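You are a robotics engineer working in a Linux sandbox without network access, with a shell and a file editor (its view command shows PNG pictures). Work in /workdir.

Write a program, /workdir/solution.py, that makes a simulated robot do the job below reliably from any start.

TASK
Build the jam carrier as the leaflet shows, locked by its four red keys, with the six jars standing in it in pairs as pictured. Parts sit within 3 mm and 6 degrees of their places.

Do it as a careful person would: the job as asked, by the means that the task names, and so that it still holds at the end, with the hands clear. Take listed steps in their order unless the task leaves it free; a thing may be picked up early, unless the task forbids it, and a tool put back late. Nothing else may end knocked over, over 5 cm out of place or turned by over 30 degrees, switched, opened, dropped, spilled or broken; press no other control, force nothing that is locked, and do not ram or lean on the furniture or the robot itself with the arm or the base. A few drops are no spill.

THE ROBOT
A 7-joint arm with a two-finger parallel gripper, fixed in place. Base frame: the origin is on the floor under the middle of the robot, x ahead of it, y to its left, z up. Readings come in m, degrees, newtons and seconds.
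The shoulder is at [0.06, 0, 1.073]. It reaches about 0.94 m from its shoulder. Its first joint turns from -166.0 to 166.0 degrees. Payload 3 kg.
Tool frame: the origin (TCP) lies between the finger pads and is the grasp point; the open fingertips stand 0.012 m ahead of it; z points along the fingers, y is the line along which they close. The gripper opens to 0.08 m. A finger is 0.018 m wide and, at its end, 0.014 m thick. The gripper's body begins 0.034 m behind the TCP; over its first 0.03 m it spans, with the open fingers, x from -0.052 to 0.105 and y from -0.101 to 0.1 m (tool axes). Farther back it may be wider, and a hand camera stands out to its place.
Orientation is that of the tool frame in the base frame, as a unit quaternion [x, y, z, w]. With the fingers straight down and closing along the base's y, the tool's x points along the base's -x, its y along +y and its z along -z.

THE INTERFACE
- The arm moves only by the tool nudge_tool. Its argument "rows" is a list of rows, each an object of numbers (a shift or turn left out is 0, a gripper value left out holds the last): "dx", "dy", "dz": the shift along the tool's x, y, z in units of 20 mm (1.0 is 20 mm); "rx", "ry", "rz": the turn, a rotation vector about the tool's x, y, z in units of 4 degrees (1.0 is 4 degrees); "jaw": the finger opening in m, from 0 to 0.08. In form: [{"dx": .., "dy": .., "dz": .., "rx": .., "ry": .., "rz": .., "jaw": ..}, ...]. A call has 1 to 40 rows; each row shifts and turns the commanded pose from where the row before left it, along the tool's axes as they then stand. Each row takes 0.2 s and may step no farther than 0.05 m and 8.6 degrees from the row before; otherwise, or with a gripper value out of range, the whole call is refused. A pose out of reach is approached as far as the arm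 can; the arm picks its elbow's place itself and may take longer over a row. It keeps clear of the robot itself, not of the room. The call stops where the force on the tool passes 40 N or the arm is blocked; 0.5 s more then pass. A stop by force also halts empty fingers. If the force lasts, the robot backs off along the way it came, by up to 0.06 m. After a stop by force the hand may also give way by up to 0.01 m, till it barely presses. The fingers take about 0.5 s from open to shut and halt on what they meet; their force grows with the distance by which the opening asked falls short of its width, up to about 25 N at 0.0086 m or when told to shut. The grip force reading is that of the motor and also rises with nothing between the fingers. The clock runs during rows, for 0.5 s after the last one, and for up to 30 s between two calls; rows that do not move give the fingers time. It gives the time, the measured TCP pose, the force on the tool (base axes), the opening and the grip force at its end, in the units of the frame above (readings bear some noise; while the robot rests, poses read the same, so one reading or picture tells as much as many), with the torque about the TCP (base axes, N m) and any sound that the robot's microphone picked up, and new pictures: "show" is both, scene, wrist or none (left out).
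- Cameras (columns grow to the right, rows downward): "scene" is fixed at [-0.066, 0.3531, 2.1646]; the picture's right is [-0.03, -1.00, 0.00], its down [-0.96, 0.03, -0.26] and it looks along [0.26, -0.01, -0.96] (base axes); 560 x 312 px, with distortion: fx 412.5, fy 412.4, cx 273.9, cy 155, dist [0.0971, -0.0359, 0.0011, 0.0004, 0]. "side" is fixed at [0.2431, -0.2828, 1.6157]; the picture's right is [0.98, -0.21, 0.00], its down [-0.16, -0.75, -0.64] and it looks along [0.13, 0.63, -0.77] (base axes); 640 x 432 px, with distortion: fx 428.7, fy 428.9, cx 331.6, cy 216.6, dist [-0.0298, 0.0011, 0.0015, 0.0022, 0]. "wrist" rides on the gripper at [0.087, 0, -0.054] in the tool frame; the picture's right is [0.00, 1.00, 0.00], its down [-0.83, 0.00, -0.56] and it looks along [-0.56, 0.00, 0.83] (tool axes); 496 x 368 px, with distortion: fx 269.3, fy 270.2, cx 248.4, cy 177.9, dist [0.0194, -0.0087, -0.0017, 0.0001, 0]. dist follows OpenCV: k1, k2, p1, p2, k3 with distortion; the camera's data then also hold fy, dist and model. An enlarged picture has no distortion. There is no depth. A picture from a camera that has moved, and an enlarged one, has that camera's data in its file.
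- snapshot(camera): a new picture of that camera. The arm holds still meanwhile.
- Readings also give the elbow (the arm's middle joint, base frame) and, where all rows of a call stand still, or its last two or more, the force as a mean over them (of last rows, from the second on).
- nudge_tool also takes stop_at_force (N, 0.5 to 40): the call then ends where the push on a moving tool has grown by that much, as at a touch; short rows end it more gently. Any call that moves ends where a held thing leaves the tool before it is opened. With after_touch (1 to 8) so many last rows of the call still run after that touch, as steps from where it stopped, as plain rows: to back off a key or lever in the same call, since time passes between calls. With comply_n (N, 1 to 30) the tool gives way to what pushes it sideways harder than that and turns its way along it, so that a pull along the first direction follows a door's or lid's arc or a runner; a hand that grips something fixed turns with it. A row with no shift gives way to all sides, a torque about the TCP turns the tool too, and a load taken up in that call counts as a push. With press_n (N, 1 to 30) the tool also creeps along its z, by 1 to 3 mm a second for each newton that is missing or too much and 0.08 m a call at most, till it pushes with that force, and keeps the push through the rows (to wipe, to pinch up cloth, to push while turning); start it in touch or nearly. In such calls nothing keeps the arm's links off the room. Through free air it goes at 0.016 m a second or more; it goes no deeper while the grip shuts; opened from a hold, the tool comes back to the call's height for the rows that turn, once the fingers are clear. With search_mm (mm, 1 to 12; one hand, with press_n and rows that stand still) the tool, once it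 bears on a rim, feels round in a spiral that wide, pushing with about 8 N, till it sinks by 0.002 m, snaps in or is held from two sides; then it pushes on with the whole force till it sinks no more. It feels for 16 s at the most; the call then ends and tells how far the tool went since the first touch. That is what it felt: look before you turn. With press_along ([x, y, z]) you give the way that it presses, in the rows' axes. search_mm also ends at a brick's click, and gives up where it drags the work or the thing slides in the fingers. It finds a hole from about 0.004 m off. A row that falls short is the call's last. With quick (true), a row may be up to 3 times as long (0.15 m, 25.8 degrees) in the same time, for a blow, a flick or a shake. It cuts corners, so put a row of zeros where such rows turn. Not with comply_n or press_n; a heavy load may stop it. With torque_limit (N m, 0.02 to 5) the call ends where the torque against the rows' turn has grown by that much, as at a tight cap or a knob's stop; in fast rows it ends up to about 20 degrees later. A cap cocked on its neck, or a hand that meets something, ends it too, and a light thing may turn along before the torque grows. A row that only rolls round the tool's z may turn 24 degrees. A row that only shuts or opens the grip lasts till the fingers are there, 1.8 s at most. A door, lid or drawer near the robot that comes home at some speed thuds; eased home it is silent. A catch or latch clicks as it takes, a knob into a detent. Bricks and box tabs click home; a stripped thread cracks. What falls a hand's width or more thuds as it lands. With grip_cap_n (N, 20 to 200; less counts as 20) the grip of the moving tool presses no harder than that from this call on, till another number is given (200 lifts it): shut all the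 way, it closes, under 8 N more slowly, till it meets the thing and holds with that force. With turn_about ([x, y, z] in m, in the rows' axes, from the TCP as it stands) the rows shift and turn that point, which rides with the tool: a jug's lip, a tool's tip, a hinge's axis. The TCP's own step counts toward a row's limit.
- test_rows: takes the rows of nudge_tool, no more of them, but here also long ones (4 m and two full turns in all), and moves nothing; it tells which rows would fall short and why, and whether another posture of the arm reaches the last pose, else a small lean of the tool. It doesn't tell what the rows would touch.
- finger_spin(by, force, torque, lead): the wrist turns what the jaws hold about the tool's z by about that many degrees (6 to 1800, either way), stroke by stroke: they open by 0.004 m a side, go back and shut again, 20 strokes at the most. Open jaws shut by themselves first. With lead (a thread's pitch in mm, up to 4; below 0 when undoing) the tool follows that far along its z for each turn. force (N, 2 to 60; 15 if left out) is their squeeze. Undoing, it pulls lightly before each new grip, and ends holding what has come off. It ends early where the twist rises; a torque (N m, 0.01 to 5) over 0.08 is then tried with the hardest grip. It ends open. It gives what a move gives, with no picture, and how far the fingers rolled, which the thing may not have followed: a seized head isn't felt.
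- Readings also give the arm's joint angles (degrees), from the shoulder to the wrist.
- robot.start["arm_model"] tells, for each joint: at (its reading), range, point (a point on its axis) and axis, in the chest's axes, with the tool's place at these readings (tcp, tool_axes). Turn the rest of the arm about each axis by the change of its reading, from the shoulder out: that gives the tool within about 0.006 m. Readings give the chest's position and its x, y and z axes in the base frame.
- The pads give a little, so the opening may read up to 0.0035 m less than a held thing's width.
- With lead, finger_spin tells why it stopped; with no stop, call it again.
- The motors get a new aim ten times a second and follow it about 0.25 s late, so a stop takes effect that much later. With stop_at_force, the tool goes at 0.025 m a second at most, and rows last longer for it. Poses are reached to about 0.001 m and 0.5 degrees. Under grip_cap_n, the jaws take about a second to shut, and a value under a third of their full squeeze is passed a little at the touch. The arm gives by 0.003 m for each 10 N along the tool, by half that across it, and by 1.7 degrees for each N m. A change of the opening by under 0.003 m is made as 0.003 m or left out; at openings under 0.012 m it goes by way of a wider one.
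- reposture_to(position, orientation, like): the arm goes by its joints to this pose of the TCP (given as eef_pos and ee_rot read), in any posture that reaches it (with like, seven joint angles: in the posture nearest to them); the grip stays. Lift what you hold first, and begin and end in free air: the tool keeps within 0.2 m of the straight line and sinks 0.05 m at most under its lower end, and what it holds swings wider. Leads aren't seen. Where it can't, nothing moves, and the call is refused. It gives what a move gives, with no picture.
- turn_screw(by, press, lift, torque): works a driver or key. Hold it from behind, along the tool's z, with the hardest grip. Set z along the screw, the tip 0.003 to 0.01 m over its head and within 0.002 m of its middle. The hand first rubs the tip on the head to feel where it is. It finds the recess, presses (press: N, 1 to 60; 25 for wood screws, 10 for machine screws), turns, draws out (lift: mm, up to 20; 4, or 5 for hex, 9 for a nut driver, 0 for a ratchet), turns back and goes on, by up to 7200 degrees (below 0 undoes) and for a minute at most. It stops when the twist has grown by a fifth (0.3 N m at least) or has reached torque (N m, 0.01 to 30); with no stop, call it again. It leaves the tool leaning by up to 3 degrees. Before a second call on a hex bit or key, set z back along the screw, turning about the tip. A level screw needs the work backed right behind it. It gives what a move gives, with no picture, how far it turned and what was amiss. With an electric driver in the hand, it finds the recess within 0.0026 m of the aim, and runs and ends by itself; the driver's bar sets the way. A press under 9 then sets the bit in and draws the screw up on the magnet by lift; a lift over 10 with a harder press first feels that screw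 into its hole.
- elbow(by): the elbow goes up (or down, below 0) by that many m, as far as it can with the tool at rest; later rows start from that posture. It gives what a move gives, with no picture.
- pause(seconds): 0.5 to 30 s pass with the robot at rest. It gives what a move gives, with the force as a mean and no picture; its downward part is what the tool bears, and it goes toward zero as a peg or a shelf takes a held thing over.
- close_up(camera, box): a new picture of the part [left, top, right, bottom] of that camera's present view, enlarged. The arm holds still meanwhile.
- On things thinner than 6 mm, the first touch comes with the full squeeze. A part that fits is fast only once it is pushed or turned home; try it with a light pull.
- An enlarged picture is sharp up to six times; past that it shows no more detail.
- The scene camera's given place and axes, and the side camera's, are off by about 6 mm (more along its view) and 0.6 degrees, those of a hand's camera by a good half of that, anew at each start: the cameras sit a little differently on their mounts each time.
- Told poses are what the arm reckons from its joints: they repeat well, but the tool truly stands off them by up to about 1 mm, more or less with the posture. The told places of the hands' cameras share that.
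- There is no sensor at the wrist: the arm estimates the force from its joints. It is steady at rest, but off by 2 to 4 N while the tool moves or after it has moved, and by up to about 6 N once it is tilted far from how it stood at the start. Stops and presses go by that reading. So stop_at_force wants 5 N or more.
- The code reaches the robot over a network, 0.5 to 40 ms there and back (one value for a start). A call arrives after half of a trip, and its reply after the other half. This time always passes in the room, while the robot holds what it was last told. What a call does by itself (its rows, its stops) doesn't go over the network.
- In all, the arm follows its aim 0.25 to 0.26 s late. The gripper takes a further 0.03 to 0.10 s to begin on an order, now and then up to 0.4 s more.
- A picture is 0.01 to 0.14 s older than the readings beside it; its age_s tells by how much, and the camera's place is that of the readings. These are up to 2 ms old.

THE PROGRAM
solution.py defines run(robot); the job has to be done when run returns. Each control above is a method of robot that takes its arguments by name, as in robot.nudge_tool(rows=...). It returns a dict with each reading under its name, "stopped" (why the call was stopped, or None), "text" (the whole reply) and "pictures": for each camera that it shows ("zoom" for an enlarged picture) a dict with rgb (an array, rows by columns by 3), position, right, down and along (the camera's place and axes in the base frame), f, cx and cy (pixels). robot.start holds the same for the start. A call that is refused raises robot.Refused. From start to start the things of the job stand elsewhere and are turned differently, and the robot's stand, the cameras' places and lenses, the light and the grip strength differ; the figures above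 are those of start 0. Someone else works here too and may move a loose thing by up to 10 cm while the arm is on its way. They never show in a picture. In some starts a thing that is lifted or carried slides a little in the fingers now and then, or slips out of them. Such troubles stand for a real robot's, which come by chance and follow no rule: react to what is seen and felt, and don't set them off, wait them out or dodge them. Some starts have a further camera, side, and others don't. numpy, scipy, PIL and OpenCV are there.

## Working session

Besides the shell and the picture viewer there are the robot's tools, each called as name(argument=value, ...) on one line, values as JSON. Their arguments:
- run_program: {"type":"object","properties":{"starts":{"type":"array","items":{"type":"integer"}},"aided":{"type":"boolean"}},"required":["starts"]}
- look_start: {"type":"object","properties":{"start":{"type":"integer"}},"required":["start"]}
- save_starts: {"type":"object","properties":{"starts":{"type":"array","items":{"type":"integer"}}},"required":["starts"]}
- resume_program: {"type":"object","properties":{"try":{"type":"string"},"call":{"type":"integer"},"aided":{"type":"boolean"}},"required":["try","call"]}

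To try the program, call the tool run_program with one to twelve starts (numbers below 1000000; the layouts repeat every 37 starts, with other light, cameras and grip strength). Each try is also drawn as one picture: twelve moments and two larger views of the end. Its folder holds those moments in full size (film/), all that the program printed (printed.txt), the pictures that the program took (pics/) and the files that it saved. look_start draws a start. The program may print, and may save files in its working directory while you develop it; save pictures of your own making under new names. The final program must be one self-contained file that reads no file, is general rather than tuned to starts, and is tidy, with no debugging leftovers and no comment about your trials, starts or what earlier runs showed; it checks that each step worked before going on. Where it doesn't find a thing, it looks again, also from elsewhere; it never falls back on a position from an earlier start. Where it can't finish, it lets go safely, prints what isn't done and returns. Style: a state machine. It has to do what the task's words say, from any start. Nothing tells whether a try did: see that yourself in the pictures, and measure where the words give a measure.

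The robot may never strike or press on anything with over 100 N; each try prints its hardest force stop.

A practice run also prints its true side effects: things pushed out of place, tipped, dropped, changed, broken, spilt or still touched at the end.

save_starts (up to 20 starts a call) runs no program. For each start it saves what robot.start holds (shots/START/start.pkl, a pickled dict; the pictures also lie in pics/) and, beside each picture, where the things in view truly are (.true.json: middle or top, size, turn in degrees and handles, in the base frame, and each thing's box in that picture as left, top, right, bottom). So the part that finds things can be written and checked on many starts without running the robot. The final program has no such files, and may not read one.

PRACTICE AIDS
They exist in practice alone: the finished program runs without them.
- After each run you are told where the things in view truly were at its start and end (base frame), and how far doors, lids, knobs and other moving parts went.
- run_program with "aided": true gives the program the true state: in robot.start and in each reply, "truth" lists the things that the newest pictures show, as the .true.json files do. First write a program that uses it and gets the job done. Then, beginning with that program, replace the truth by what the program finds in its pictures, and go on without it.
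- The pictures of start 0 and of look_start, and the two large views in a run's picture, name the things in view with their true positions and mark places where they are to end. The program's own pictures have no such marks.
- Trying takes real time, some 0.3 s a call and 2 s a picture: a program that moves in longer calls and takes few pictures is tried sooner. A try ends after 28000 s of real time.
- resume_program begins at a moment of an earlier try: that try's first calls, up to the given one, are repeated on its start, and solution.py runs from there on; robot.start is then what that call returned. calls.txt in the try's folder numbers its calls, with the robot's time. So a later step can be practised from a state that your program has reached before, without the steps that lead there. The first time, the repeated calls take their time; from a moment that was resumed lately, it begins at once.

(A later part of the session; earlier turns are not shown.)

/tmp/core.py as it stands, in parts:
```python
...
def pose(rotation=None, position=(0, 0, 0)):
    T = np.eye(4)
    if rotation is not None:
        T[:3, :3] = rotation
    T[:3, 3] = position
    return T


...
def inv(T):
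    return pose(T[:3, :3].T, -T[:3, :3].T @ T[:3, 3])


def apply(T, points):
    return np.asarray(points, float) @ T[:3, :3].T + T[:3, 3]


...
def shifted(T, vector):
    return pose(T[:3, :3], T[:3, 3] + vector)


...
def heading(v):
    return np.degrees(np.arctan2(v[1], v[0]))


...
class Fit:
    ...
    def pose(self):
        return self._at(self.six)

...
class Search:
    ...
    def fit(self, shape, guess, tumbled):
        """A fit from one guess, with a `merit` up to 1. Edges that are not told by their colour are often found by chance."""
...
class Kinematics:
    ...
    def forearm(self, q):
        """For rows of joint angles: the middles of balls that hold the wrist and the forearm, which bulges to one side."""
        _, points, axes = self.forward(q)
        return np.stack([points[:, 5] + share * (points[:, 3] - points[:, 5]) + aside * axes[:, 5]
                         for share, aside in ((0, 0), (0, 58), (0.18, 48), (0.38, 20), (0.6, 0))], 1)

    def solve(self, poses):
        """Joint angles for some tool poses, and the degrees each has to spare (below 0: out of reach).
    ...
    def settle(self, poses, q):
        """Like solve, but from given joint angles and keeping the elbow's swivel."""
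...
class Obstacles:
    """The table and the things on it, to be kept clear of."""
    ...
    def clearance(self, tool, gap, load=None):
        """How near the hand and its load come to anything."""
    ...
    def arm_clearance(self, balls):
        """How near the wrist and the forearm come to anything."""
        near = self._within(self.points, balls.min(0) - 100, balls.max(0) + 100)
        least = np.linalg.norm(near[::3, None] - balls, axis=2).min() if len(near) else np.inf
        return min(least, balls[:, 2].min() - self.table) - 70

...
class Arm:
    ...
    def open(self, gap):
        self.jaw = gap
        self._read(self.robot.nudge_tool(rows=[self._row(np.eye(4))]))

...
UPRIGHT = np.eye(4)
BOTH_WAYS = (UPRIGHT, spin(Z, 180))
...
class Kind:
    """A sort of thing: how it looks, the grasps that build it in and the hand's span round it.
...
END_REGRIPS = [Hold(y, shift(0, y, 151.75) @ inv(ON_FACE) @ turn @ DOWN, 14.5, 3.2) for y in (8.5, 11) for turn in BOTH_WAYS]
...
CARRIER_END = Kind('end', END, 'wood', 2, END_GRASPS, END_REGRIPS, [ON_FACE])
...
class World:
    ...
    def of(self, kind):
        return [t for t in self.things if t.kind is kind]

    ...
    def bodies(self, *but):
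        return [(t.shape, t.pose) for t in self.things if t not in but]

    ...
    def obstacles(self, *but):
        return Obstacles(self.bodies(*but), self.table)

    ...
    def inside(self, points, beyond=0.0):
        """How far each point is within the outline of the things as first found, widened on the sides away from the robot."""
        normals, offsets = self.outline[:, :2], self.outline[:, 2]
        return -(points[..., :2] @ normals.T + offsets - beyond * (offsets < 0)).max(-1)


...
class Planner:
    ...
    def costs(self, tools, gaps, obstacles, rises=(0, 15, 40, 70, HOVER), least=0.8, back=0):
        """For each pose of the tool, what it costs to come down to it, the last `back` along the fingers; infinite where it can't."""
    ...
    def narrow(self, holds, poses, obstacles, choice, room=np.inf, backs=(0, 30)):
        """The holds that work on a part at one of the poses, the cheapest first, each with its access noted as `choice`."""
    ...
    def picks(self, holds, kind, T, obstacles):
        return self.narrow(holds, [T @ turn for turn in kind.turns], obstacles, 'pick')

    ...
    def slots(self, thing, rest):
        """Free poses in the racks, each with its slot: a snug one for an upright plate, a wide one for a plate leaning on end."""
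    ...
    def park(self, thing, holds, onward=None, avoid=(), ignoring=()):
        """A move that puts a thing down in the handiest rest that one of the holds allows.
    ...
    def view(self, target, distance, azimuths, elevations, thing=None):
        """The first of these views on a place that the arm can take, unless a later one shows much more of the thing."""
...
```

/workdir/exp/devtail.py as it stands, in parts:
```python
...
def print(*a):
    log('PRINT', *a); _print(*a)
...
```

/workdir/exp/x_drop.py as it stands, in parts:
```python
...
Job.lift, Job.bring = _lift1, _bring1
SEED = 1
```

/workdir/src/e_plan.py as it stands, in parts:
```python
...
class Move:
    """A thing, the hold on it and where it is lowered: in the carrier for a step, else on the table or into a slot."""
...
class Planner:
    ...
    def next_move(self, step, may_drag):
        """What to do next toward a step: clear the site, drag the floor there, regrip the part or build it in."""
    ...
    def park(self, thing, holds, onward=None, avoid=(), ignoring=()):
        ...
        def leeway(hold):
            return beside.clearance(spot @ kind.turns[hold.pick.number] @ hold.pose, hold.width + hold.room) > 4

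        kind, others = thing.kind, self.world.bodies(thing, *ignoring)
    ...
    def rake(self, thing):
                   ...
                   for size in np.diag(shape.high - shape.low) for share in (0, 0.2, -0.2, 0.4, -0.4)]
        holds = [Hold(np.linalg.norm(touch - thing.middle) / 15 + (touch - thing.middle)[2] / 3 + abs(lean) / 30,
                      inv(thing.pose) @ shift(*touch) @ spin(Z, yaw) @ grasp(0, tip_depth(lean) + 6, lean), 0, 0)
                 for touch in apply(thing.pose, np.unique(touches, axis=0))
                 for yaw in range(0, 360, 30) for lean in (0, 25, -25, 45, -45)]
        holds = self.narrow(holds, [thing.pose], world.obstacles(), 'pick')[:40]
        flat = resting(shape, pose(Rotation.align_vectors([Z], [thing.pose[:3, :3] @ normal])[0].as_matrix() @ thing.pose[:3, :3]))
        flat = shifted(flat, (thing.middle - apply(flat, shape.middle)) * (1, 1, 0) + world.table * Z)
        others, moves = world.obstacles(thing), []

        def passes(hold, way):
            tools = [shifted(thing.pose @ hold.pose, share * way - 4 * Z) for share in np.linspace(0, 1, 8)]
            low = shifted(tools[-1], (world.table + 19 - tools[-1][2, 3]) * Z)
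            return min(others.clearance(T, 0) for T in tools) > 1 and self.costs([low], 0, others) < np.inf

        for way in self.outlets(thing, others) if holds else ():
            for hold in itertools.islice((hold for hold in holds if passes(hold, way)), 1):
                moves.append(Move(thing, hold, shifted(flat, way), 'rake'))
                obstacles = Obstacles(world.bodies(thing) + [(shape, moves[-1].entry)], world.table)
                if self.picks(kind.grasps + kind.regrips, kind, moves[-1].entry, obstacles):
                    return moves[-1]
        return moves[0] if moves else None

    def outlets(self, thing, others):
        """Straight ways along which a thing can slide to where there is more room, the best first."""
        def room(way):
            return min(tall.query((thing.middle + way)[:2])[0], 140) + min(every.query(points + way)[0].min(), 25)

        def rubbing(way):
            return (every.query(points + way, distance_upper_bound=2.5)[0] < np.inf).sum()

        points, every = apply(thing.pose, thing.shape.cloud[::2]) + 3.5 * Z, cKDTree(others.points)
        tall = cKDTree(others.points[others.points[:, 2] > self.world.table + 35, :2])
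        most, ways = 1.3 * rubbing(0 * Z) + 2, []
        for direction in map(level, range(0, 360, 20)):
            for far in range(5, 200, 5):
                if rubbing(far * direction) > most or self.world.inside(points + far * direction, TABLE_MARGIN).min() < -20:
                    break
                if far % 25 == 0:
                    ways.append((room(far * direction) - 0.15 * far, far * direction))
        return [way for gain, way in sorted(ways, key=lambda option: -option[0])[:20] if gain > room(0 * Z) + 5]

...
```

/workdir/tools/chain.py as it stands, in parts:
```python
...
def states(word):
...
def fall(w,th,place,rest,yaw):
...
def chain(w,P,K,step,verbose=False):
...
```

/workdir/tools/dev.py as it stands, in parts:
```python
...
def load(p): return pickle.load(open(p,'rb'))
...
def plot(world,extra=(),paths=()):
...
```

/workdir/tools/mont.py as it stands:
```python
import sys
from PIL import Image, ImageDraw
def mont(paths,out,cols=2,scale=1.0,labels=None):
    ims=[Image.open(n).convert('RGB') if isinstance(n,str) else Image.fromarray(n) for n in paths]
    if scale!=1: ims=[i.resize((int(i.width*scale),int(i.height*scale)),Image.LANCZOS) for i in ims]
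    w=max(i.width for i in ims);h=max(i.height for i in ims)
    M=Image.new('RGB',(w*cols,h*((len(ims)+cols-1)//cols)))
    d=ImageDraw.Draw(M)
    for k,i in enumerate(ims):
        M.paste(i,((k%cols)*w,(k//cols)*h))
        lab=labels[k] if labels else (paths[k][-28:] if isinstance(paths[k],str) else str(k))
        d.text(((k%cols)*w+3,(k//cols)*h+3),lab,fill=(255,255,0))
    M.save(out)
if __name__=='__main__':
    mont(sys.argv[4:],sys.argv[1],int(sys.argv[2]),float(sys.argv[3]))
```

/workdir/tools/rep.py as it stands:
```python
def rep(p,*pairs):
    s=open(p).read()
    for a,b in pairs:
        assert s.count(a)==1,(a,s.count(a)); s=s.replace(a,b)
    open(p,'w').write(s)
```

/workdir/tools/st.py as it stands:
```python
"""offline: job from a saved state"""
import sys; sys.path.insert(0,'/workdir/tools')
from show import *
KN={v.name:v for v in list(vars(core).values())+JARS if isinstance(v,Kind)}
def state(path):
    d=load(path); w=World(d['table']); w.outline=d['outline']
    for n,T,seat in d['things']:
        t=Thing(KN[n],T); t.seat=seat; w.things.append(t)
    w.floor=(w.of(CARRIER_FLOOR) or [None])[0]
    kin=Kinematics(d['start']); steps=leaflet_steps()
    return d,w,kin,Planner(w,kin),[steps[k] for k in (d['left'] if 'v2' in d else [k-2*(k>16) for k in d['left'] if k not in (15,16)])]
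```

```bash
cd /workdir; cat > /tmp/r58.py <<'E'
import sys; sys.path.insert(0,'/workdir/tools')
from st import *
np.set_printoptions(precision=2,suppress=True,linewidth=200)
d,w,kin,pl,steps=state('runs/032_start58/state_0594.pkl')
th=[t for t in w.of(steps[0].kind) if t.seat is None][0]
C=inv(w.floor.pose); print('mid',apply(C,th.middle),'axis',(C@th.pose)[:3,2],'lid',apply(C@th.pose,(0,0,74)),'stance',th.stance)
print('shoulder in carrier',apply(C,kin.shoulder))
ob=w.obstacles(); 
for name,H in (('g',th.kind.grasps),('r',th.kind.regrips)):
  for h in H:
    tools=[th.pose@t@h.pose for t in th.kind.turns]
    cl=np.array([ob.clearance(T,h.width+h.room) for T in tools]); q,sp=kin.solve(tools)
    k=np.argmax(np.minimum(cl,sp))
    c=pl.costs(tools,h.width+h.room,ob); c2=pl.costs(tools,h.width+h.room,ob,back=30)
    print(name,round(h.cost,1),h.width,'best cl %.1f | joint: cl %.1f spare %.1f'%(cl.max(),cl[k],sp[k]),'toolz',(C@tools[k])[:3,2],c.min().round(1),c2.min().round(1))
pl.site=w.floor.pose
print(len(pl.picks(th.kind.grasps+th.kind.regrips,th.kind,th.pose,ob)))
E
OMP_NUM_THREADS=1 python /tmp/r58.py
```

```text
mid [-58.28 -20.37  76.76] axis [0.02 0.82 0.58] lid [-57.66   9.87  98.07] stance 3
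shoulder in carrier [-115.57  532.06  334.35]
g 0.0 45 best cl -4.2 | joint: cl -4.2 spare 0.0 toolz [-0.02 -0.82 -0.58] inf inf
g 0.5 45 best cl -2.6 | joint: cl -2.6 spare 14.0 toolz [-0.15 -0.78 -0.61] inf inf
g 1.0 45 best cl -4.2 | joint: cl -4.2 spare 28.2 toolz [-0.27 -0.75 -0.6 ] inf inf
g 1.0 45 best cl -4.2 | joint: cl -4.2 spare 28.2 toolz [-0.27 -0.75 -0.6 ] inf inf
g 1.5 45 best cl -5.6 | joint: cl -5.6 spare 39.4 toolz [-0.29 -0.61 -0.74] inf inf
g 2.0 45 best cl -5.4 | joint: cl -5.4 spare 39.3 toolz [-0.39 -0.51 -0.77] inf inf
g 2.0 45 best cl -0.5 | joint: cl -4.4 spare 12.2 toolz [-0.2  -0.97 -0.12] inf inf
g 3.0 45 best cl -4.7 | joint: cl -4.7 spare 42.5 toolz [-0.54 -0.3  -0.79] inf inf
g 3.0 45 best cl -4.7 | joint: cl -4.7 spare 42.5 toolz [-0.54 -0.3  -0.79] inf inf
r 2.2 52 best cl -1.0 | joint: cl -1.0 spare 36.9 toolz [-0.49 -0.87  0.03] inf inf
r 2.2 52 best cl -2.1 | joint: cl -2.1 spare 43.3 toolz [-0.69 -0.69 -0.22] inf inf
r 2.5 52 best cl -0.3 | joint: cl -0.3 spare 54.7 toolz [-0.87 -0.38 -0.31] inf inf
r 2.5 52 best cl -0.3 | joint: cl -0.3 spare 54.7 toolz [-0.87 -0.38 -0.31] inf inf
r 3.2 52 best cl -2.7 | joint: cl -2.7 spare 56.9 toolz [ 0.95 -0.15 -0.27] inf inf
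r 6.2 52 best cl -5.1 | joint: cl -97.9 spare -99.0 toolz [0.72 0.55 0.42] inf inf
r 6.2 52 best cl -27.2 | joint: cl -27.9 spare -99.0 toolz [-0.51  0.86  0.02] inf inf
r 7 52 best cl -2.8 | joint: cl -2.8 spare 59.0 toolz [ 0.89 -0.13 -0.44] inf inf
r 7 52 best cl -1.7 | joint: cl -1.7 spare 51.3 toolz [ 0.88  0.26 -0.39] inf inf
r 7 52 best cl -3.0 | joint: cl -3.0 spare 36.0 toolz [ 0.75  0.6  -0.28] inf inf
r 7 52 best cl -2.8 | joint: cl -2.8 spare 18.8 toolz [ 0.89 -0.13 -0.44] inf inf
r 7 52 best cl -1.7 | joint: cl -1.7 spare 17.4 toolz [ 0.88  0.26 -0.39] inf inf
r 7 52 best cl -3.0 | joint: cl -3.0 spare 17.7 toolz [ 0.75  0.6  -0.28] inf inf
r 7 52 best cl -1.0 | joint: cl -1.0 spare 54.0 toolz [ 0.93 -0.22 -0.31] inf inf
r 7 52 best cl -2.4 | joint: cl -2.4 spare 53.1 toolz [ 0.95  0.16 -0.26] inf inf
r 7 52 best cl -0.2 | joint: cl -0.2 spare 31.7 toolz [-0.79  0.58 -0.2 ] inf inf
r 7 52 best cl -1.0 | joint: cl -1.0 spare 8.2 toolz [ 0.93 -0.22 -0.31] inf inf
r 7 52 best cl -2.4 | joint: cl -2.4 spare 27.2 toolz [ 0.95  0.16 -0.26] inf inf
r 7 52 best cl -0.2 | joint: cl -0.2 spare 31.7 toolz [-0.79  0.58 -0.2 ] inf inf
r 10 74 best cl -6.5 | joint: cl -6.5 spare 25.5 toolz [ 0.04  0.58 -0.82] inf inf
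r 10 74 best cl -5.2 | joint: cl -5.2 spare 42.7 toolz [-1.    0.04 -0.02] inf inf
0
```

```bash
cd /workdir; cat > /tmp/r60.py <<'E'
import sys; sys.path.insert(0,'/workdir/tools')
from st import *
np.set_printoptions(precision=0,suppress=True,linewidth=200)
for n in ('0213','0238','0262'):
    d,w,kin,pl,steps=state(f'runs/032_start60/state_{n}.pkl')
    for k in range(5):
        t=time.time(); m=pl.next_move(steps[0],False)
        if m is None: print(n,'None'); break
        th=m.thing; r=lambda p: np.linalg.norm((p-kin.shoulder)[:2])
        new=apply(m.entry if m.step is None else w.floor.pose@m.entry,th.shape.middle)
        print(n,m.method,th.kind.name,th.middle,'r %.0f'%r(th.middle),'->',new,'r %.0f'%r(new),'%.0fs'%(time.time()-t))
        if m.step: break
        th.pose=m.entry
E
OMP_NUM_THREADS=1 python /tmp/r60.py > /tmp/r60a.txt; cat /tmp/r60a.txt
python - <<'E'
import sys; sys.path.insert(0,'tools')
from rep import rep
rep('src/e_plan.py',('''"""Straight ways along which a thing can slide to where there is more room, the best first."""
        def room(way):
            return min(tall.query((thing.middle + way)[:2])[0], 140) + min(every.query(points + way)[0].min(), 25)
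''','''"""Straight ways along which a thing can slide to where there is more room within easy reach, the best first."""
        def room(way):
            beyond = max(np.linalg.norm((thing.middle + way - self.kinematics.shoulder)[:2]) + thing.shape.radius - 760, 0)
            return min(tall.query((thing.middle + way)[:2])[0], 140) + min(every.query(points + way)[0].min(), 25) - beyond
'''))
E
python tools/build.py >/dev/null; echo; OMP_NUM_THREADS=1 python /tmp/r60.py; cat tools/survtest.py | head -50
```

```text
0213 rake end [332. 568. 770.] r 629 -> [358. 715. 745.] r 775 5s
0213 set_down end [358. 715. 745.] r 775 -> [375. 665. 820.] r 736 2s
0213 slide_on end [375. 665. 820.] r 736 -> [590. 353. 820.] r 636 0s
0238 rake end [389. 681. 745.] r 756 -> [414. 724. 745.] r 806 5s
0238 None
0262 None

0213 None
0238 rake end [389. 681. 745.] r 756 -> [376. 607. 745.] r 684 5s
0238 None
0262 rake end [412. 721. 746.] r 802 -> [403. 672. 745.] r 754 4s
0262 rake end [403. 672. 745.] r 754 -> [378. 628. 745.] r 704 4s
0262 None
"""survtest.py PART OF [kinds]: the survey's recognition on the recorded pictures against the saved truth"""
import sys,json,re; sys.path.insert(0,'/workdir/tools')
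from st import *
def truth(n):
    out={}
    for f in glob.glob(f'/workdir/shots/{n}/pics/*.true.json'):
        for t in json.load(open(f))['things']:
            if 'centre' in t: out[(t['name'],tuple(t['centre']))]=t
    return list(out.values())
def survey(d):
    s,w,kin,P,steps=state(sorted(glob.glob(d+'/state_0*.pkl'))[0])
    pics=[getpic(d,n) for n in range(1,9)]
    for p in pics: p.camera=p.tool@s['mount']; p.grey=s['grey']
    sc=s['cams']['scene']; eye,along=np.array(sc['position'])*1000,np.array(sc['along'])
    ahead=heading(eye+along*(740-eye[2])/along[2]-kin.shoulder); o=lambda r: np.r_[kin.shoulder[:2],w.table]+r*level(ahead)
    return w,pics,o
DIRS=[d for d in sorted(glob.glob('runs/0*')) if int(d[5:8])>=19 and os.path.exists(d+'/p008.pkl') and glob.glob(d+'/state_0*.pkl')]
if __name__=='__main__':
    for d in DIRS[int(sys.argv[1])::int(sys.argv[2])] if sys.argv[1].isdigit() else sys.argv[1:]:
        w,pics,o=survey(d); tr=truth(int(d.split('start')[1])%37)
        W=World(w.table); out=[]; t=time.time(); errs=[]
        for kind in KINDS:
            for k in range(kind.count):
                T=recognise(kind,pics,W.known(),*((o(870),300) if kind is STANDING_LEAFLET else (o(600),650)))
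                if T is None: out.append(kind.name+' NONE'); continue
                th=W.add(kind,T)
                if kind in (STANDING_LEAFLET,KEY_BLOCK):
                    e=np.linalg.norm(th.middle-w.of(kind)[0].middle)
                    if e>3: out.append(f'{kind.name} {e:.0f}')
        for x in tr:
            word=[k for k in ('floor','end','side','short','long','bar','key','damson','quince','tomato') if k in x['name'].split()]
            if not word: continue
            c=[t.middle for t in W.things if t.kind.name.split()[0]==word[0] and t.kind is not KEY_BLOCK]
            e=min([np.linalg.norm((m-np.array(x['centre'])*1000)[:2]) for m in c]+[999])
            if e>(7 if word[0]=='key' else 3.5): out.append(f'{word[0]} {e:.0f}')
        print(d,'%.0fs'%(time.time()-t),out,flush=True)
```

```bash
cd /workdir; cat > /tmp/r60b.py <<'E'
import sys; sys.path.insert(0,'/workdir/tools')
from st import *
np.set_printoptions(precision=1,suppress=True,linewidth=200)
d,w,kin,pl,steps=state('runs/032_start60/state_0238.pkl')
pl.site=w.floor.pose
th=[t for t in w.of(CARRIER_END) if t.seat is None][0]; T0=th.pose
ims=[]
for dx,dy in ((0,0),(-13,-74),(-30,-110),(20,-60),(-60,40)):
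    th.pose=shifted(T0,np.array([dx,dy,0.])); ob=w.obstacles()
    out=[]
    for h in END_REGRIPS:
        tools=[th.pose@t@h.pose for t in th.kind.turns]
        q,sp=kin.solve(tools)
        for T,s,qq in zip(tools,sp,q):
            if T[2,2]<0: out.append('r%.0f sp%.0f cl%.1f arm%.0f'%(np.linalg.norm((T[:3,3]-kin.shoulder)[:2]),s,ob.clearance(T,h.width+h.room),ob.arm_clearance(kin.forearm([qq])[0])))
    P=pl.picks(END_REGRIPS,th.kind,th.pose,ob); print(dx,dy,out,len(P),P and pl.park(th,P) is not None)
th.pose=T0
mont([plot(w,[],[])],'/workdir/pics/m.png',1)
E
OMP_NUM_THREADS=1 python /tmp/r60b.py
```

```text
0 0 ['r769 sp30 cl-24.0 arm52', 'r769 sp15 cl-24.0 arm52', 'r769 sp30 cl-25.5 arm54', 'r769 sp15 cl-25.5 arm54'] 0 []
-13 -74 ['r700 sp47 cl-3.4 arm1', 'r700 sp13 cl-0.6 arm1', 'r700 sp47 cl-3.4 arm3', 'r700 sp13 cl-0.4 arm3'] 0 []
-30 -110 ['r660 sp52 cl-7.1 arm-9', 'r660 sp13 cl-10.2 arm-9', 'r660 sp53 cl-4.6 arm-7', 'r660 sp13 cl-9.8 arm-7'] 0 []
20 -60 ['r730 sp41 cl-18.1 arm18', 'r730 sp27 cl-18.1 arm13', 'r730 sp42 cl-17.0 arm20', 'r730 sp27 cl-17.0 arm15'] 0 []
-60 40 ['r776 sp26 cl0.7 arm83', 'r776 sp21 cl0.7 arm83', 'r776 sp26 cl1.2 arm84', 'r776 sp21 cl1.2 arm84'] 2 True
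```

View /workdir/pics/m.png

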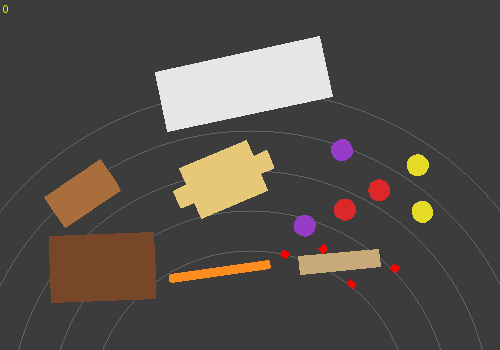

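```bash
cd /workdir; cat tools/chain.py; python - <<'E'
import sys; sys.path.insert(0,'tools')
from rep import rep
rep('src/e_plan.py',('''        for way in self.outlets(thing, others) if holds else ():
            for hold in itertools.islice((hold for hold in holds if passes(hold, way)), 1):
                moves.append(Move(thing, hold, shifted(flat, way), 'rake'))
                obstacles = Obstacles(world.bodies(thing) + [(shape, moves[-1].entry)], world.table)
                if self.picks(kind.grasps + kind.regrips, kind, moves[-1].entry, obstacles):
                    return moves[-1]
        return moves[0] if moves else None
''','''        for gain, way in self.outlets(thing, others) if holds else ():
            for hold in itertools.islice((hold for hold in holds if passes(hold, way)), 1):
                move = Move(thing, hold, shifted(flat, way), 'rake')
                obstacles = Obstacles(world.bodies(thing) + [(shape, move.entry)], world.table)
                if self.picks(kind.grasps + kind.regrips, kind, move.entry, obstacles):
                    return move
                if fallback is None and gain > 5:
                    fallback = move
        return fallback
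'''),("others, moves = world.obstacles(thing), []","others, fallback = world.obstacles(thing), None"),
('''"""Straight ways along which a thing can slide to where there is more room within easy reach, the best first."""''',
 '''"""Straight ways along which a thing can slide, each with its gain in room within easy reach, the best first."""'''),
("ways.append((room(far * direction) - 0.15 * far, far * direction))","ways.append((room(far * direction) - room(0 * Z) - 0.15 * far, far * direction))"),
("return [way for gain, way in sorted(ways, key=lambda option: -option[0])[:20] if gain > room(0 * Z) + 5]","return sorted(ways, key=lambda option: -option[0])[:50]"))
E
python tools/build.py >/dev/null; echo; OMP_NUM_THREADS=1 python /tmp/r60.py; sed -n 1,25p tools/show.py | cut -c1-160; cat tools/build.py
```

```text
"""chain.py KINDWORD N [seed]: drops a part offline along its way and lets the planner bring it home"""
import sys; sys.path.insert(0,'/workdir/tools')
from st import *
def states(word):
    out=[]
    for run in sorted(glob.glob('runs/023_start*')):
        seen=set()
        for f in sorted(glob.glob(run+'/state_0*.pkl'))[::-1]:
            d=load(f); left=tuple(d['left'])
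            if left and left not in seen and not d['may_drag']:
                seen.add(left)
                if word in leaflet_steps()[left[0]].kind.name: out.append(f)
    return out
def fall(w,th,place,rest,yaw):
    T=shift(*place[:2],w.table)@spin(Z,yaw)@shift(*-apply(rest,th.shape.middle)[:2])@rest
    P=w.obstacles(th).points; tree=cKDTree(P[:,:2]); C=apply(T,th.shape.cloud)
    under=np.unique(np.concatenate([[]]+[np.array(i) for i in tree.query_ball_point(C[::4,:2],3)])).astype(int)
    if not len(under): return T,'table'
    top=P[under,2].max()-w.table
    if top<30 and top>20:
        S=P[under][P[under,2]>w.table+top-1][:,:2]
        try: ok=(ConvexHull(S).equations@np.r_[apply(T,th.shape.middle)[:2],1]).max()<-2
        except Exception: ok=False
        if ok: return shifted(T,top*Z),'on%.0f'%top
    return None,None
def chain(w,P,K,step,verbose=False):
    line=''; tool=None
    for n in range(7):
        m=P.next_move(step,False)
        if m is None: return False,line+' FAIL'
        th=m.thing; h=m.hold.pose; pick=th.pose@th.kind.turns[m.hold.pick.number]@h
        entry=m.entry if m.step is None else w.floor.pose@m.entry; place=(leant(m.slot,-1) if m.slot else UPRIGHT)@entry@h
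        H=[entry@a@h for a in m.step.hovers] if m.step else [shifted(place,45*Z)]; hover=H[K.solve(H)[1].argmax()]
        if tool is None: tool=P.view(th.middle,300,[heading(th.middle)+a for a in (0,40,-40,80)],(58,70))
        r1=tool is None or P.route(tool,K.solve([tool])[0][0],shifted(pick@shift(0,0,-m.hold.pick.back),HOVER*Z),pick,m.width+m.hold.room,w.obstacles())
        a=shifted(pick,LIFT*Z); r2=m.method=='rake' or P.route(a,K.leading_to([a],K.solve([pick])[0])[0][0],hover,place,m.width,w.obstacles(th),(th.shape,inv(h)))
        tilt=lambda T:np.degrees(np.arccos(np.clip(-T[2,2],-1,1)))
        line+=' [%s %s w%.0f %.0f%s>%.0f%s%s]'%(m.method,th.kind.name.split()[0],m.width,tilt(pick),'b'*bool(m.hold.pick.back),tilt(place),'b'*bool(m.hold.drop.back),' s%d'%m.slot.width if m.slot else '')
        if r1 is None or r2 is None: return False,line+' ROUTE%d'%(1 if r1 is None else 2)
        if m.step: return True,line
        th.pose=m.entry
        tool=None if m.method=='rake' else shifted(place@shift(0,0,-m.hold.drop.back),HOVER*Z)
    return False,line+' LOOP'
if __name__=='__main__':
    word,N=sys.argv[1],int(sys.argv[2]); rng=np.random.default_rng(int(sys.argv[3]) if len(sys.argv)>3 else 0); S=states(word); good=n=0
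    while n<N:
        f=S[rng.integers(len(S))]; d,w,K,P,steps=state(f); step=steps[0]
        if step.method=='pin_bar' and w.bar.seat is None: continue
        loose=[t for t in w.of(step.kind) if t.seat is None]; th=loose[rng.integers(len(loose))]
        for other in loose:
            if other is not th: other.kind=Kind('fixed',other.shape,'wood')
        for k in range(30):
            s=rng.uniform(0,1); place=th.middle*(1-s)+w.floor.middle*s+rng.normal(size=3)*45
            rests=th.kind.rests[1:] if th.kind not in PLATES else th.kind.rests[2:]
            rest=rests[rng.integers(len(rests))]@th.kind.turns[rng.integers(len(th.kind.turns))]
            if th.kind in JARS: rest=th.kind.rests[1]
            T,where=fall(w,th,place,rest,heading(th.pose[:3,0])+rng.normal()*40+180*rng.integers(2))
            if T is not None and w.inside(place,60)>0: break
        else: continue
        th.pose=T; t=time.time(); pickle.dump((f,w.things.index(th),T),open('/tmp/chain_%s_%d.pkl'%(word,n),'wb'))
        ok,line=chain(w,P,K,step); good+=ok; n+=1
        print(n-1,f[9:-4].replace('/state',''),where,'r%.0f'%np.linalg.norm((T[:3,3]-K.shoulder)[:2]),line,'%.0fs'%(time.time()-t),flush=True)
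    print(good,'of',n)

0213 rake end [332. 568. 770.] r 629 -> [382. 654. 745.] r 729 7s
0213 set_down end [382. 654. 745.] r 729 -> [375. 615. 820.] r 691 2s
0213 slide_on end [375. 615. 820.] r 691 -> [590. 353. 820.] r 636 0s
0238 rake end [389. 681. 745.] r 756 -> [376. 607. 745.] r 684 14s
0238 None
0262 rake end [412. 721. 746.] r 802 -> [403. 672. 745.] r 754 9s
0262 rake end [403. 672. 745.] r 754 -> [378. 628. 745.] r 704 9s
0262 rake end [378. 628. 745.] r 704 -> [374. 604. 745.] r 680 5s
0262 set_down end [374. 604. 745.] r 680 -> [375. 665. 820.] r 736 2s
0262 slide_on end [375. 665. 820.] r 736 -> [590. 353. 820.] r 636 0s
"""show.py RUNDIR n1 n2 ... : pictures with the last fits drawn (cyan) ; suffix r = raw"""
import sys; sys.path.insert(0,'/workdir/tools')
from dev import *
def getpic(d,n):
    r=load(f'{d}/p{n:03d}.pkl'); p=Picture(dict(rgb=r['rgb'],f=r['f'][0],fy=r['f'][1],cx=r['c'][0],cy=r['c'][1]),r['tool'],inv(r['tool'])@r['camera'],fingers(r[
    p.rgb=r['rgb'].astype(np.float32); p.truth=r.get('truth'); p.gap=r['gap']; return p
def getfits(d):
    out=[]; f=open(f'{d}/fits.pkl','rb')
    while True:
        try: x=pickle.load(f)
        except EOFError: return out
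        x['shape']=getattr(core,x['shape']) if isinstance(x['shape'],str) else Group([(getattr(core,n),T) for n,T in x['shape']])
        x['others']=[(getattr(core,n),T) for n,T in x['others']]; out.append(x)
if __name__=='__main__':
    ims=[];labs=[]; cols=3; sc=1
    for a in sys.argv[1:]:
        if a.startswith('runs'): d=a; F=getfits(d) if os.path.exists(d+'/fits.pkl') else []; continue
        if a.startswith('c'): cols=int(a[1:]); continue
        if a.startswith('x'): sc=float(a[1:]); continue
        n=int(a.rstrip('r')); p=getpic(d,n); im=cv2.resize(p.rgb.astype(np.uint8),None,fx=sc,fy=sc,interpolation=cv2.INTER_CUBIC)
        for x in F if not a.endswith('r') else ():
            if n in x['pics'] and (n==x['pics'][-1] or x['who'] in('measure','see_carrier','check')):
                e=Edges(p,x['shape'],x['pose'],x['others'],spacing=5.0)
                for q in e.pixels: cv2.circle(im,tuple(((q+0.5)*sc*16-8).astype(int)),11,(0,255,255) if x['who']=='see_carrier' else (255,0,255) if x['colour']!
        ims.append(im[::-1,::-1].copy()); labs.append(f'{d[5:]} {n}')
"""build.py [final] [stop=N] [resume=runs/NNN_startS/state_XXXX.pkl]"""
import sys,glob,base64,zlib
a=dict(x.split('=') if '=' in x else (x,1) for x in sys.argv[1:])
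src=''.join(open(f).read() for f in sorted(glob.glob('/workdir/src/*.py')))
if 'final' not in a:
    res=[base64.b64encode(zlib.compress(open(f,'rb').read())).decode() for f in a['resume'].split(',')] if 'resume' in a else ''
    src+=f"\n\nRESUME={res!r}\nSTOP_LEFT={a.get('stop')}\nSTATES='survey choose locate rake grip lift pin_bar carry bring roll_over centre_bar drag set_down slide_on slide_home drop_key hang_side set_divider cross_divider stand_jar thread_bar push_bar release verify press slot_in put_away recover search inspect give_up'.split()\n"+open('/workdir/exp/devtail.py').read()
    if 'extra' in a: src+=open(a['extra']).read()
open('/workdir/solution.py','w').write(src); compile(src,'s','exec')
```

```bash
cd /workdir; head -12 tools/dev.py | cut -c1-200; export OMP_NUM_THREADS=1; (for w in end key; do python tools/chain.py $w 24 5 > /tmp/ch_new_$w.txt 2>&1; done) & (for w in side divider bar; do python tools/chain.py $w 20 5 > /tmp/ch_new_$w.txt 2>&1; done); wait; tail -qn1 /tmp/ch_new_*.txt; grep -h -E "FAIL|LOOP|ROUTE|Error" /tmp/ch_new_*.txt | cut -c1-200
```

```text
import glob,pickle,sys,os,time
import numpy as np
_src=''.join(open(f).read() for f in sorted(glob.glob('/workdir/src/*.py')))
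import os as _os; _t='/tmp/core_%d.tmp'%_os.getpid(); open(_t,'w').write(_src); _os.replace(_t,'/tmp/core.py')
sys.path.insert(0,'/tmp'); sys.path.insert(0,'/workdir/tools')
from core import *
import core
from mont import mont
np.set_printoptions(precision=2,suppress=True,linewidth=200)
STARTS=[1,2,3,4,5,6,8,11,13,16,17,19]
def load(p): return pickle.load(open(p,'rb'))
def campose(d):
Still running in the background as job /tmp/bash_jobs.1000/f1b5e32fbe27 (pid 26556).
```

```bash
cd /workdir; tail -qn1 /tmp/ch_new_*.txt; grep -E "FAIL|LOOP|ROUTE|Error" /tmp/ch_new_*.txt | cut -c13-200; echo; cat /tmp/ch_new_*.txt | awk '{print $NF}' | grep s | sort -n | tail -5 | tr '\n' ' '; grep -c rake /tmp/ch_new_*.txt
```

```text
ValueError: high <= 0
20 of 20
24 of 24
24 of 24
14 of 20
bar.txt:ValueError: high <= 0
side.txt:7 start15_0232 on24 r681  [rake side w0 0>0] [slot_in side w46 0>90 s11] FAIL 72s
side.txt:9 start10_0271 on28 r740  [slot_in side w46 20>70 s11] FAIL 50s
side.txt:11 start14_0243 table r426  [slot_in side w46 0>90 s11] FAIL 49s
side.txt:14 start10_0271 on22 r638  [slot_in side w46 0>90 s11] FAIL 52s
side.txt:15 start11_0261 on23 r565  [slot_in side w46 20>70b s11] [slot_in side w8 60b>30 s9] ROUTE1 7s
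side.txt:17 start10_0271 on25 r639  [slot_in side w46 20>70 s9] FAIL 57s

50s 52s 57s 72s 209s /tmp/ch_new_bar.txt:0
/tmp/ch_new_divider.txt:2
/tmp/ch_new_end.txt:4
/tmp/ch_new_key.txt:0
/tmp/ch_new_side.txt:4
```

```bash
cd /workdir; cat > /tmp/cs.py <<'E'
import sys; sys.path.insert(0,'/workdir/tools')
from chain import *
np.set_printoptions(precision=1,suppress=True,linewidth=200)
ims=[]
for n in map(int,sys.argv[1:]):
    f,i,T=pickle.load(open('/tmp/chain_side_%d.pkl'%n,'rb')); d,w,K,P,steps=state(f); step=steps[0]; th=w.things[i]; th.pose=T
    for o in w.of(step.kind):
        if o.seat is None and o is not th: o.kind=Kind('fixed',o.shape,'wood')
    m=P.next_move(step,False); th.pose=m.entry; kind=th.kind
    arrivals=P.narrow(kind.grasps,[w.floor.pose@e for _,e in step.goals],w.obstacles(th),'drop',room=4,backs=(0,))
    picks=P.picks(kind.grasps+kind.regrips,kind,th.pose,w.obstacles())
    bare=Obstacles([],-8); fit=[h for h in picks if any(bare.clearance(t@h.pose,h.width+10)>0.9 for t in BOTH_WAYS)]
    S=P.slots(th,UPRIGHT); others=w.bodies(th); beside=Obstacles(others,w.table-4)
    print(n,'arrivals',[(round(a.pose[0,3]),round(np.degrees(np.arcsin(a.pose[0,2])))) for a in arrivals],'picks',len(picks),'fitting',len(fit),'slots',len(S))
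    for spot,slot in S[:10:2]:
        ob=Obstacles(others+[(th.shape,spot)],w.table)
        dr=P.narrow(fit[:12],[spot@T for T in kind.turns],ob,'drop',room=10)
        pk=P.picks(arrivals[:8],kind,spot,ob)
        print('   y',slot.y,'drops',len(dr),len(P.narrow(fit,[spot@T for T in kind.turns],ob,'drop',room=10)),'onward',len(pk),[round(beside.clearance(spot@kind.turns[h.pick.number]@h.pose,h.width+h.room),1) for h in pk])
E
OMP_NUM_THREADS=1 python /tmp/cs.py 11 9 7
```

```text
11 arrivals [(-33, 0), (-33, -15), (-10, 0), (15, 0), (-10, -15), (15, -15)] picks 51 fitting 9 slots 10
   y 60 drops 7 7 onward 6 [np.float64(4.0), np.float64(4.0), np.float64(4.0), np.float64(4.0), np.float64(4.0), np.float64(4.0)]
   y 60 drops 7 7 onward 6 [np.float64(4.0), np.float64(4.0), np.float64(4.0), np.float64(4.0), np.float64(4.0), np.float64(4.0)]
   y 60 drops 7 7 onward 6 [np.float64(4.0), np.float64(4.0), np.float64(4.0), np.float64(4.0), np.float64(4.0), np.float64(4.0)]
   y 60 drops 7 7 onward 6 [np.float64(4.0), np.float64(4.0), np.float64(4.0), np.float64(4.0), np.float64(4.0), np.float64(4.0)]
   y 60 drops 7 7 onward 6 [np.float64(4.0), np.float64(4.0), np.float64(4.0), np.float64(4.0), np.float64(4.0), np.float64(4.0)]
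9 arrivals [(-33, 0), (-33, -15), (-10, 0), (15, 0), (-10, -15), (15, -15)] picks 32 fitting 8 slots 10
   y 20 drops 6 6 onward 6 [np.float64(4.0), np.float64(4.0), np.float64(4.0), np.float64(4.0), np.float64(4.0), np.float64(4.0)]
   y 20 drops 6 6 onward 6 [np.float64(4.0), np.float64(4.0), np.float64(4.0), np.float64(4.0), np.float64(4.0), np.float64(4.0)]
   y 20 drops 6 6 onward 6 [np.float64(4.0), np.float64(4.0), np.float64(4.0), np.float64(4.0), np.float64(4.0), np.float64(4.0)]
   y 20 drops 6 6 onward 6 [np.float64(4.0), np.float64(4.0), np.float64(4.0), np.float64(4.0), np.float64(4.0), np.float64(4.0)]
   y 20 drops 6 6 onward 6 [np.float64(4.0), np.float64(4.0), np.float64(4.0), np.float64(4.0), np.float64(4.0), np.float64(4.0)]
7 arrivals [(-33, 0), (-33, -15), (-10, 0), (15, 0), (-10, -15), (15, -15)] picks 30 fitting 0 slots 10
   y 60 drops 0 0 onward 6 [np.float64(4.0), np.float64(4.0), np.float64(4.0), np.float64(4.0), np.float64(4.0), np.float64(4.0)]
   y 60 drops 0 0 onward 6 [np.float64(4.0), np.float64(4.0), np.float64(4.0), np.float64(4.0), np.float64(4.0), np.float64(4.0)]
   y 60 drops 0 0 onward 6 [np.float64(4.0), np.float64(4.0), np.float64(4.0), np.float64(4.0), np.float64(4.0), np.float64(4.0)]
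   y 60 drops 0 0 onward 6 [np.float64(4.0), np.float64(4.0), np.float64(4.0), np.float64(4.0), np.float64(4.0), np.float64(4.0)]
   y 60 drops 0 0 onward 6 [np.float64(4.0), np.float64(4.0), np.float64(4.0), np.float64(4.0), np.float64(4.0), np.float64(4.0)]
```

```bash
cd /workdir; python - <<'E'
import sys; sys.path.insert(0,'tools')
from rep import rep
rep('src/e_plan.py',("""            return beside.clearance(spot @ kind.turns[hold.pick.number] @ hold.pose, hold.width + hold.room) > 4
""","""            return slotted or beside.clearance(spot @ kind.turns[hold.pick.number] @ hold.pose, hold.width + hold.room) > 4
"""))
E
export OMP_NUM_THREADS=1; python -c "import sys; sys.path.insert(0,'tools'); import dev"; (python tools/chain.py side 20 5 > /tmp/ch_new_side.txt 2>&1; python tools/chain.py jar 24 5 > /tmp/ch_new_jar.txt 2>&1) & (python tools/chain.py divider 24 6 > /tmp/ch_new_divider.txt 2>&1; python tools/chain.py side 24 6 > /tmp/ch_new_side2.txt 2>&1); wait; rm /tmp/ch_new_bar.txt; tail -n1 /tmp/ch_new_*.txt | tr '\n' ' '; grep -E "FAIL|LOOP|ROUTE|Error" /tmp/ch_new_*.txt | cut -c13-200
```

```text
==> /tmp/ch_new_divider.txt <== 24 of 24  ==> /tmp/ch_new_end.txt <== 24 of 24  ==> /tmp/ch_new_jar.txt <== 24 of 24  ==> /tmp/ch_new_key.txt <== 24 of 24  ==> /tmp/ch_new_side.txt <== 19 of 20  ==> /tmp/ch_new_side2.txt <== 24 of 24 side.txt:15 start11_0261 on23 r565  [slot_in side w46 20>70b s11] [slot_in side w8 60b>30 s9] ROUTE1 7s
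```

```bash
cd /workdir; cat > /tmp/cs2.py <<'E'
import sys; sys.path.insert(0,'/workdir/tools')
from chain import *
f,i,T=pickle.load(open('/tmp/chain_side_15.pkl','rb'))
rng=None
import subprocess
E
OMP_NUM_THREADS=1 python - <<'E'
import sys; sys.path.insert(0,'/workdir/tools')
import chain as C
from chain import *
np.set_printoptions(precision=1,suppress=True,linewidth=200)
# regenerate case 15 of seed 5
word='side'; rng=np.random.default_rng(5); S=states(word); n=0
while True:
    f=S[rng.integers(len(S))]; d,w,K,P,steps=state(f); step=steps[0]
    loose=[t for t in w.of(step.kind) if t.seat is None]; th=loose[rng.integers(len(loose))]
    for other in loose:
        if other is not th: other.kind=Kind('fixed',other.shape,'wood')
    for k in range(30):
        s=rng.uniform(0,1); place=th.middle*(1-s)+w.floor.middle*s+rng.normal(size=3)*45
        rests=th.kind.rests[2:]; rest=rests[rng.integers(len(rests))]@th.kind.turns[rng.integers(len(th.kind.turns))]
        T,where=fall(w,th,place,rest,heading(th.pose[:3,0])+rng.normal()*40+180*rng.integers(2))
        if T is not None and w.inside(place,60)>0: break
    else: continue
    if n==15: break
    n+=1
th.pose=T; r0=P.route
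def route(start,joints,goal,onward,gap,ob,load=None):
    r=r0(start,joints,goal,onward,gap,ob,load)
    if r is None:
        print('start',start[:3,3],start[:3,2],'cl',ob.clearance(start,gap),'q',joints,'| goal',goal[:3,3],goal[:3,2],ob.clearance(goal,gap))
        for up in (30,60,100):
            s=shifted(start,up*Z); print(up,ob.clearance(s,gap), r0(s,K.settle([s],[joints])[0][0],goal,onward,gap,ob,load) is not None)
        v=P.view(w.floor.middle,340,[heading(w.floor.middle)+a for a in (-40,-65,40)],(56,68)); 
        print('to view',r0(start,joints,v,v,gap,ob) is not None,'from view',r0(v,K.solve([v])[0][0],goal,onward,gap,ob) is not None)
    return r
P.route=route; print(chain(w,P,K,step))
E
```

```text
start [153.5 725.3 903.5] [ 0.4  0.8 -0.3] cl -3.4124163918630757 q [  84.9   34.8    0.   104.4 -139.    34.4  -27.2] | goal [201.  720.6 974.7] [-0.7  0.5 -0.5] 6.652028042631038
30 -6.733070320952152 True
60 -6.744997088889278 True
100 18.694128708614084 True
to view False from view True
(False, ' [slot_in side w46 20>70b s11] [slot_in side w8 60b>30 s9] ROUTE1')
```

```bash
cd /workdir; sed -i 's/^DROP = .*/DROP = dict(end=0.3, side=0.55, divider=0.3)/; s/^SEED = 1/SEED = 2/' exp/x_drop.py; python tools/build.py extra=exp/x_drop.py stop=8 && python -c "import runpy; runpy.run_path('solution.py')"; cp -r src /tmp/src_033; grep -n STOP_LEFT solution.py | cut -c1-160
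```

```text
2487:STOP_LEFT=8
2603:            if STOP_LEFT is not None and len(self.steps) <= STOP_LEFT: log('dev stop'); return None
```

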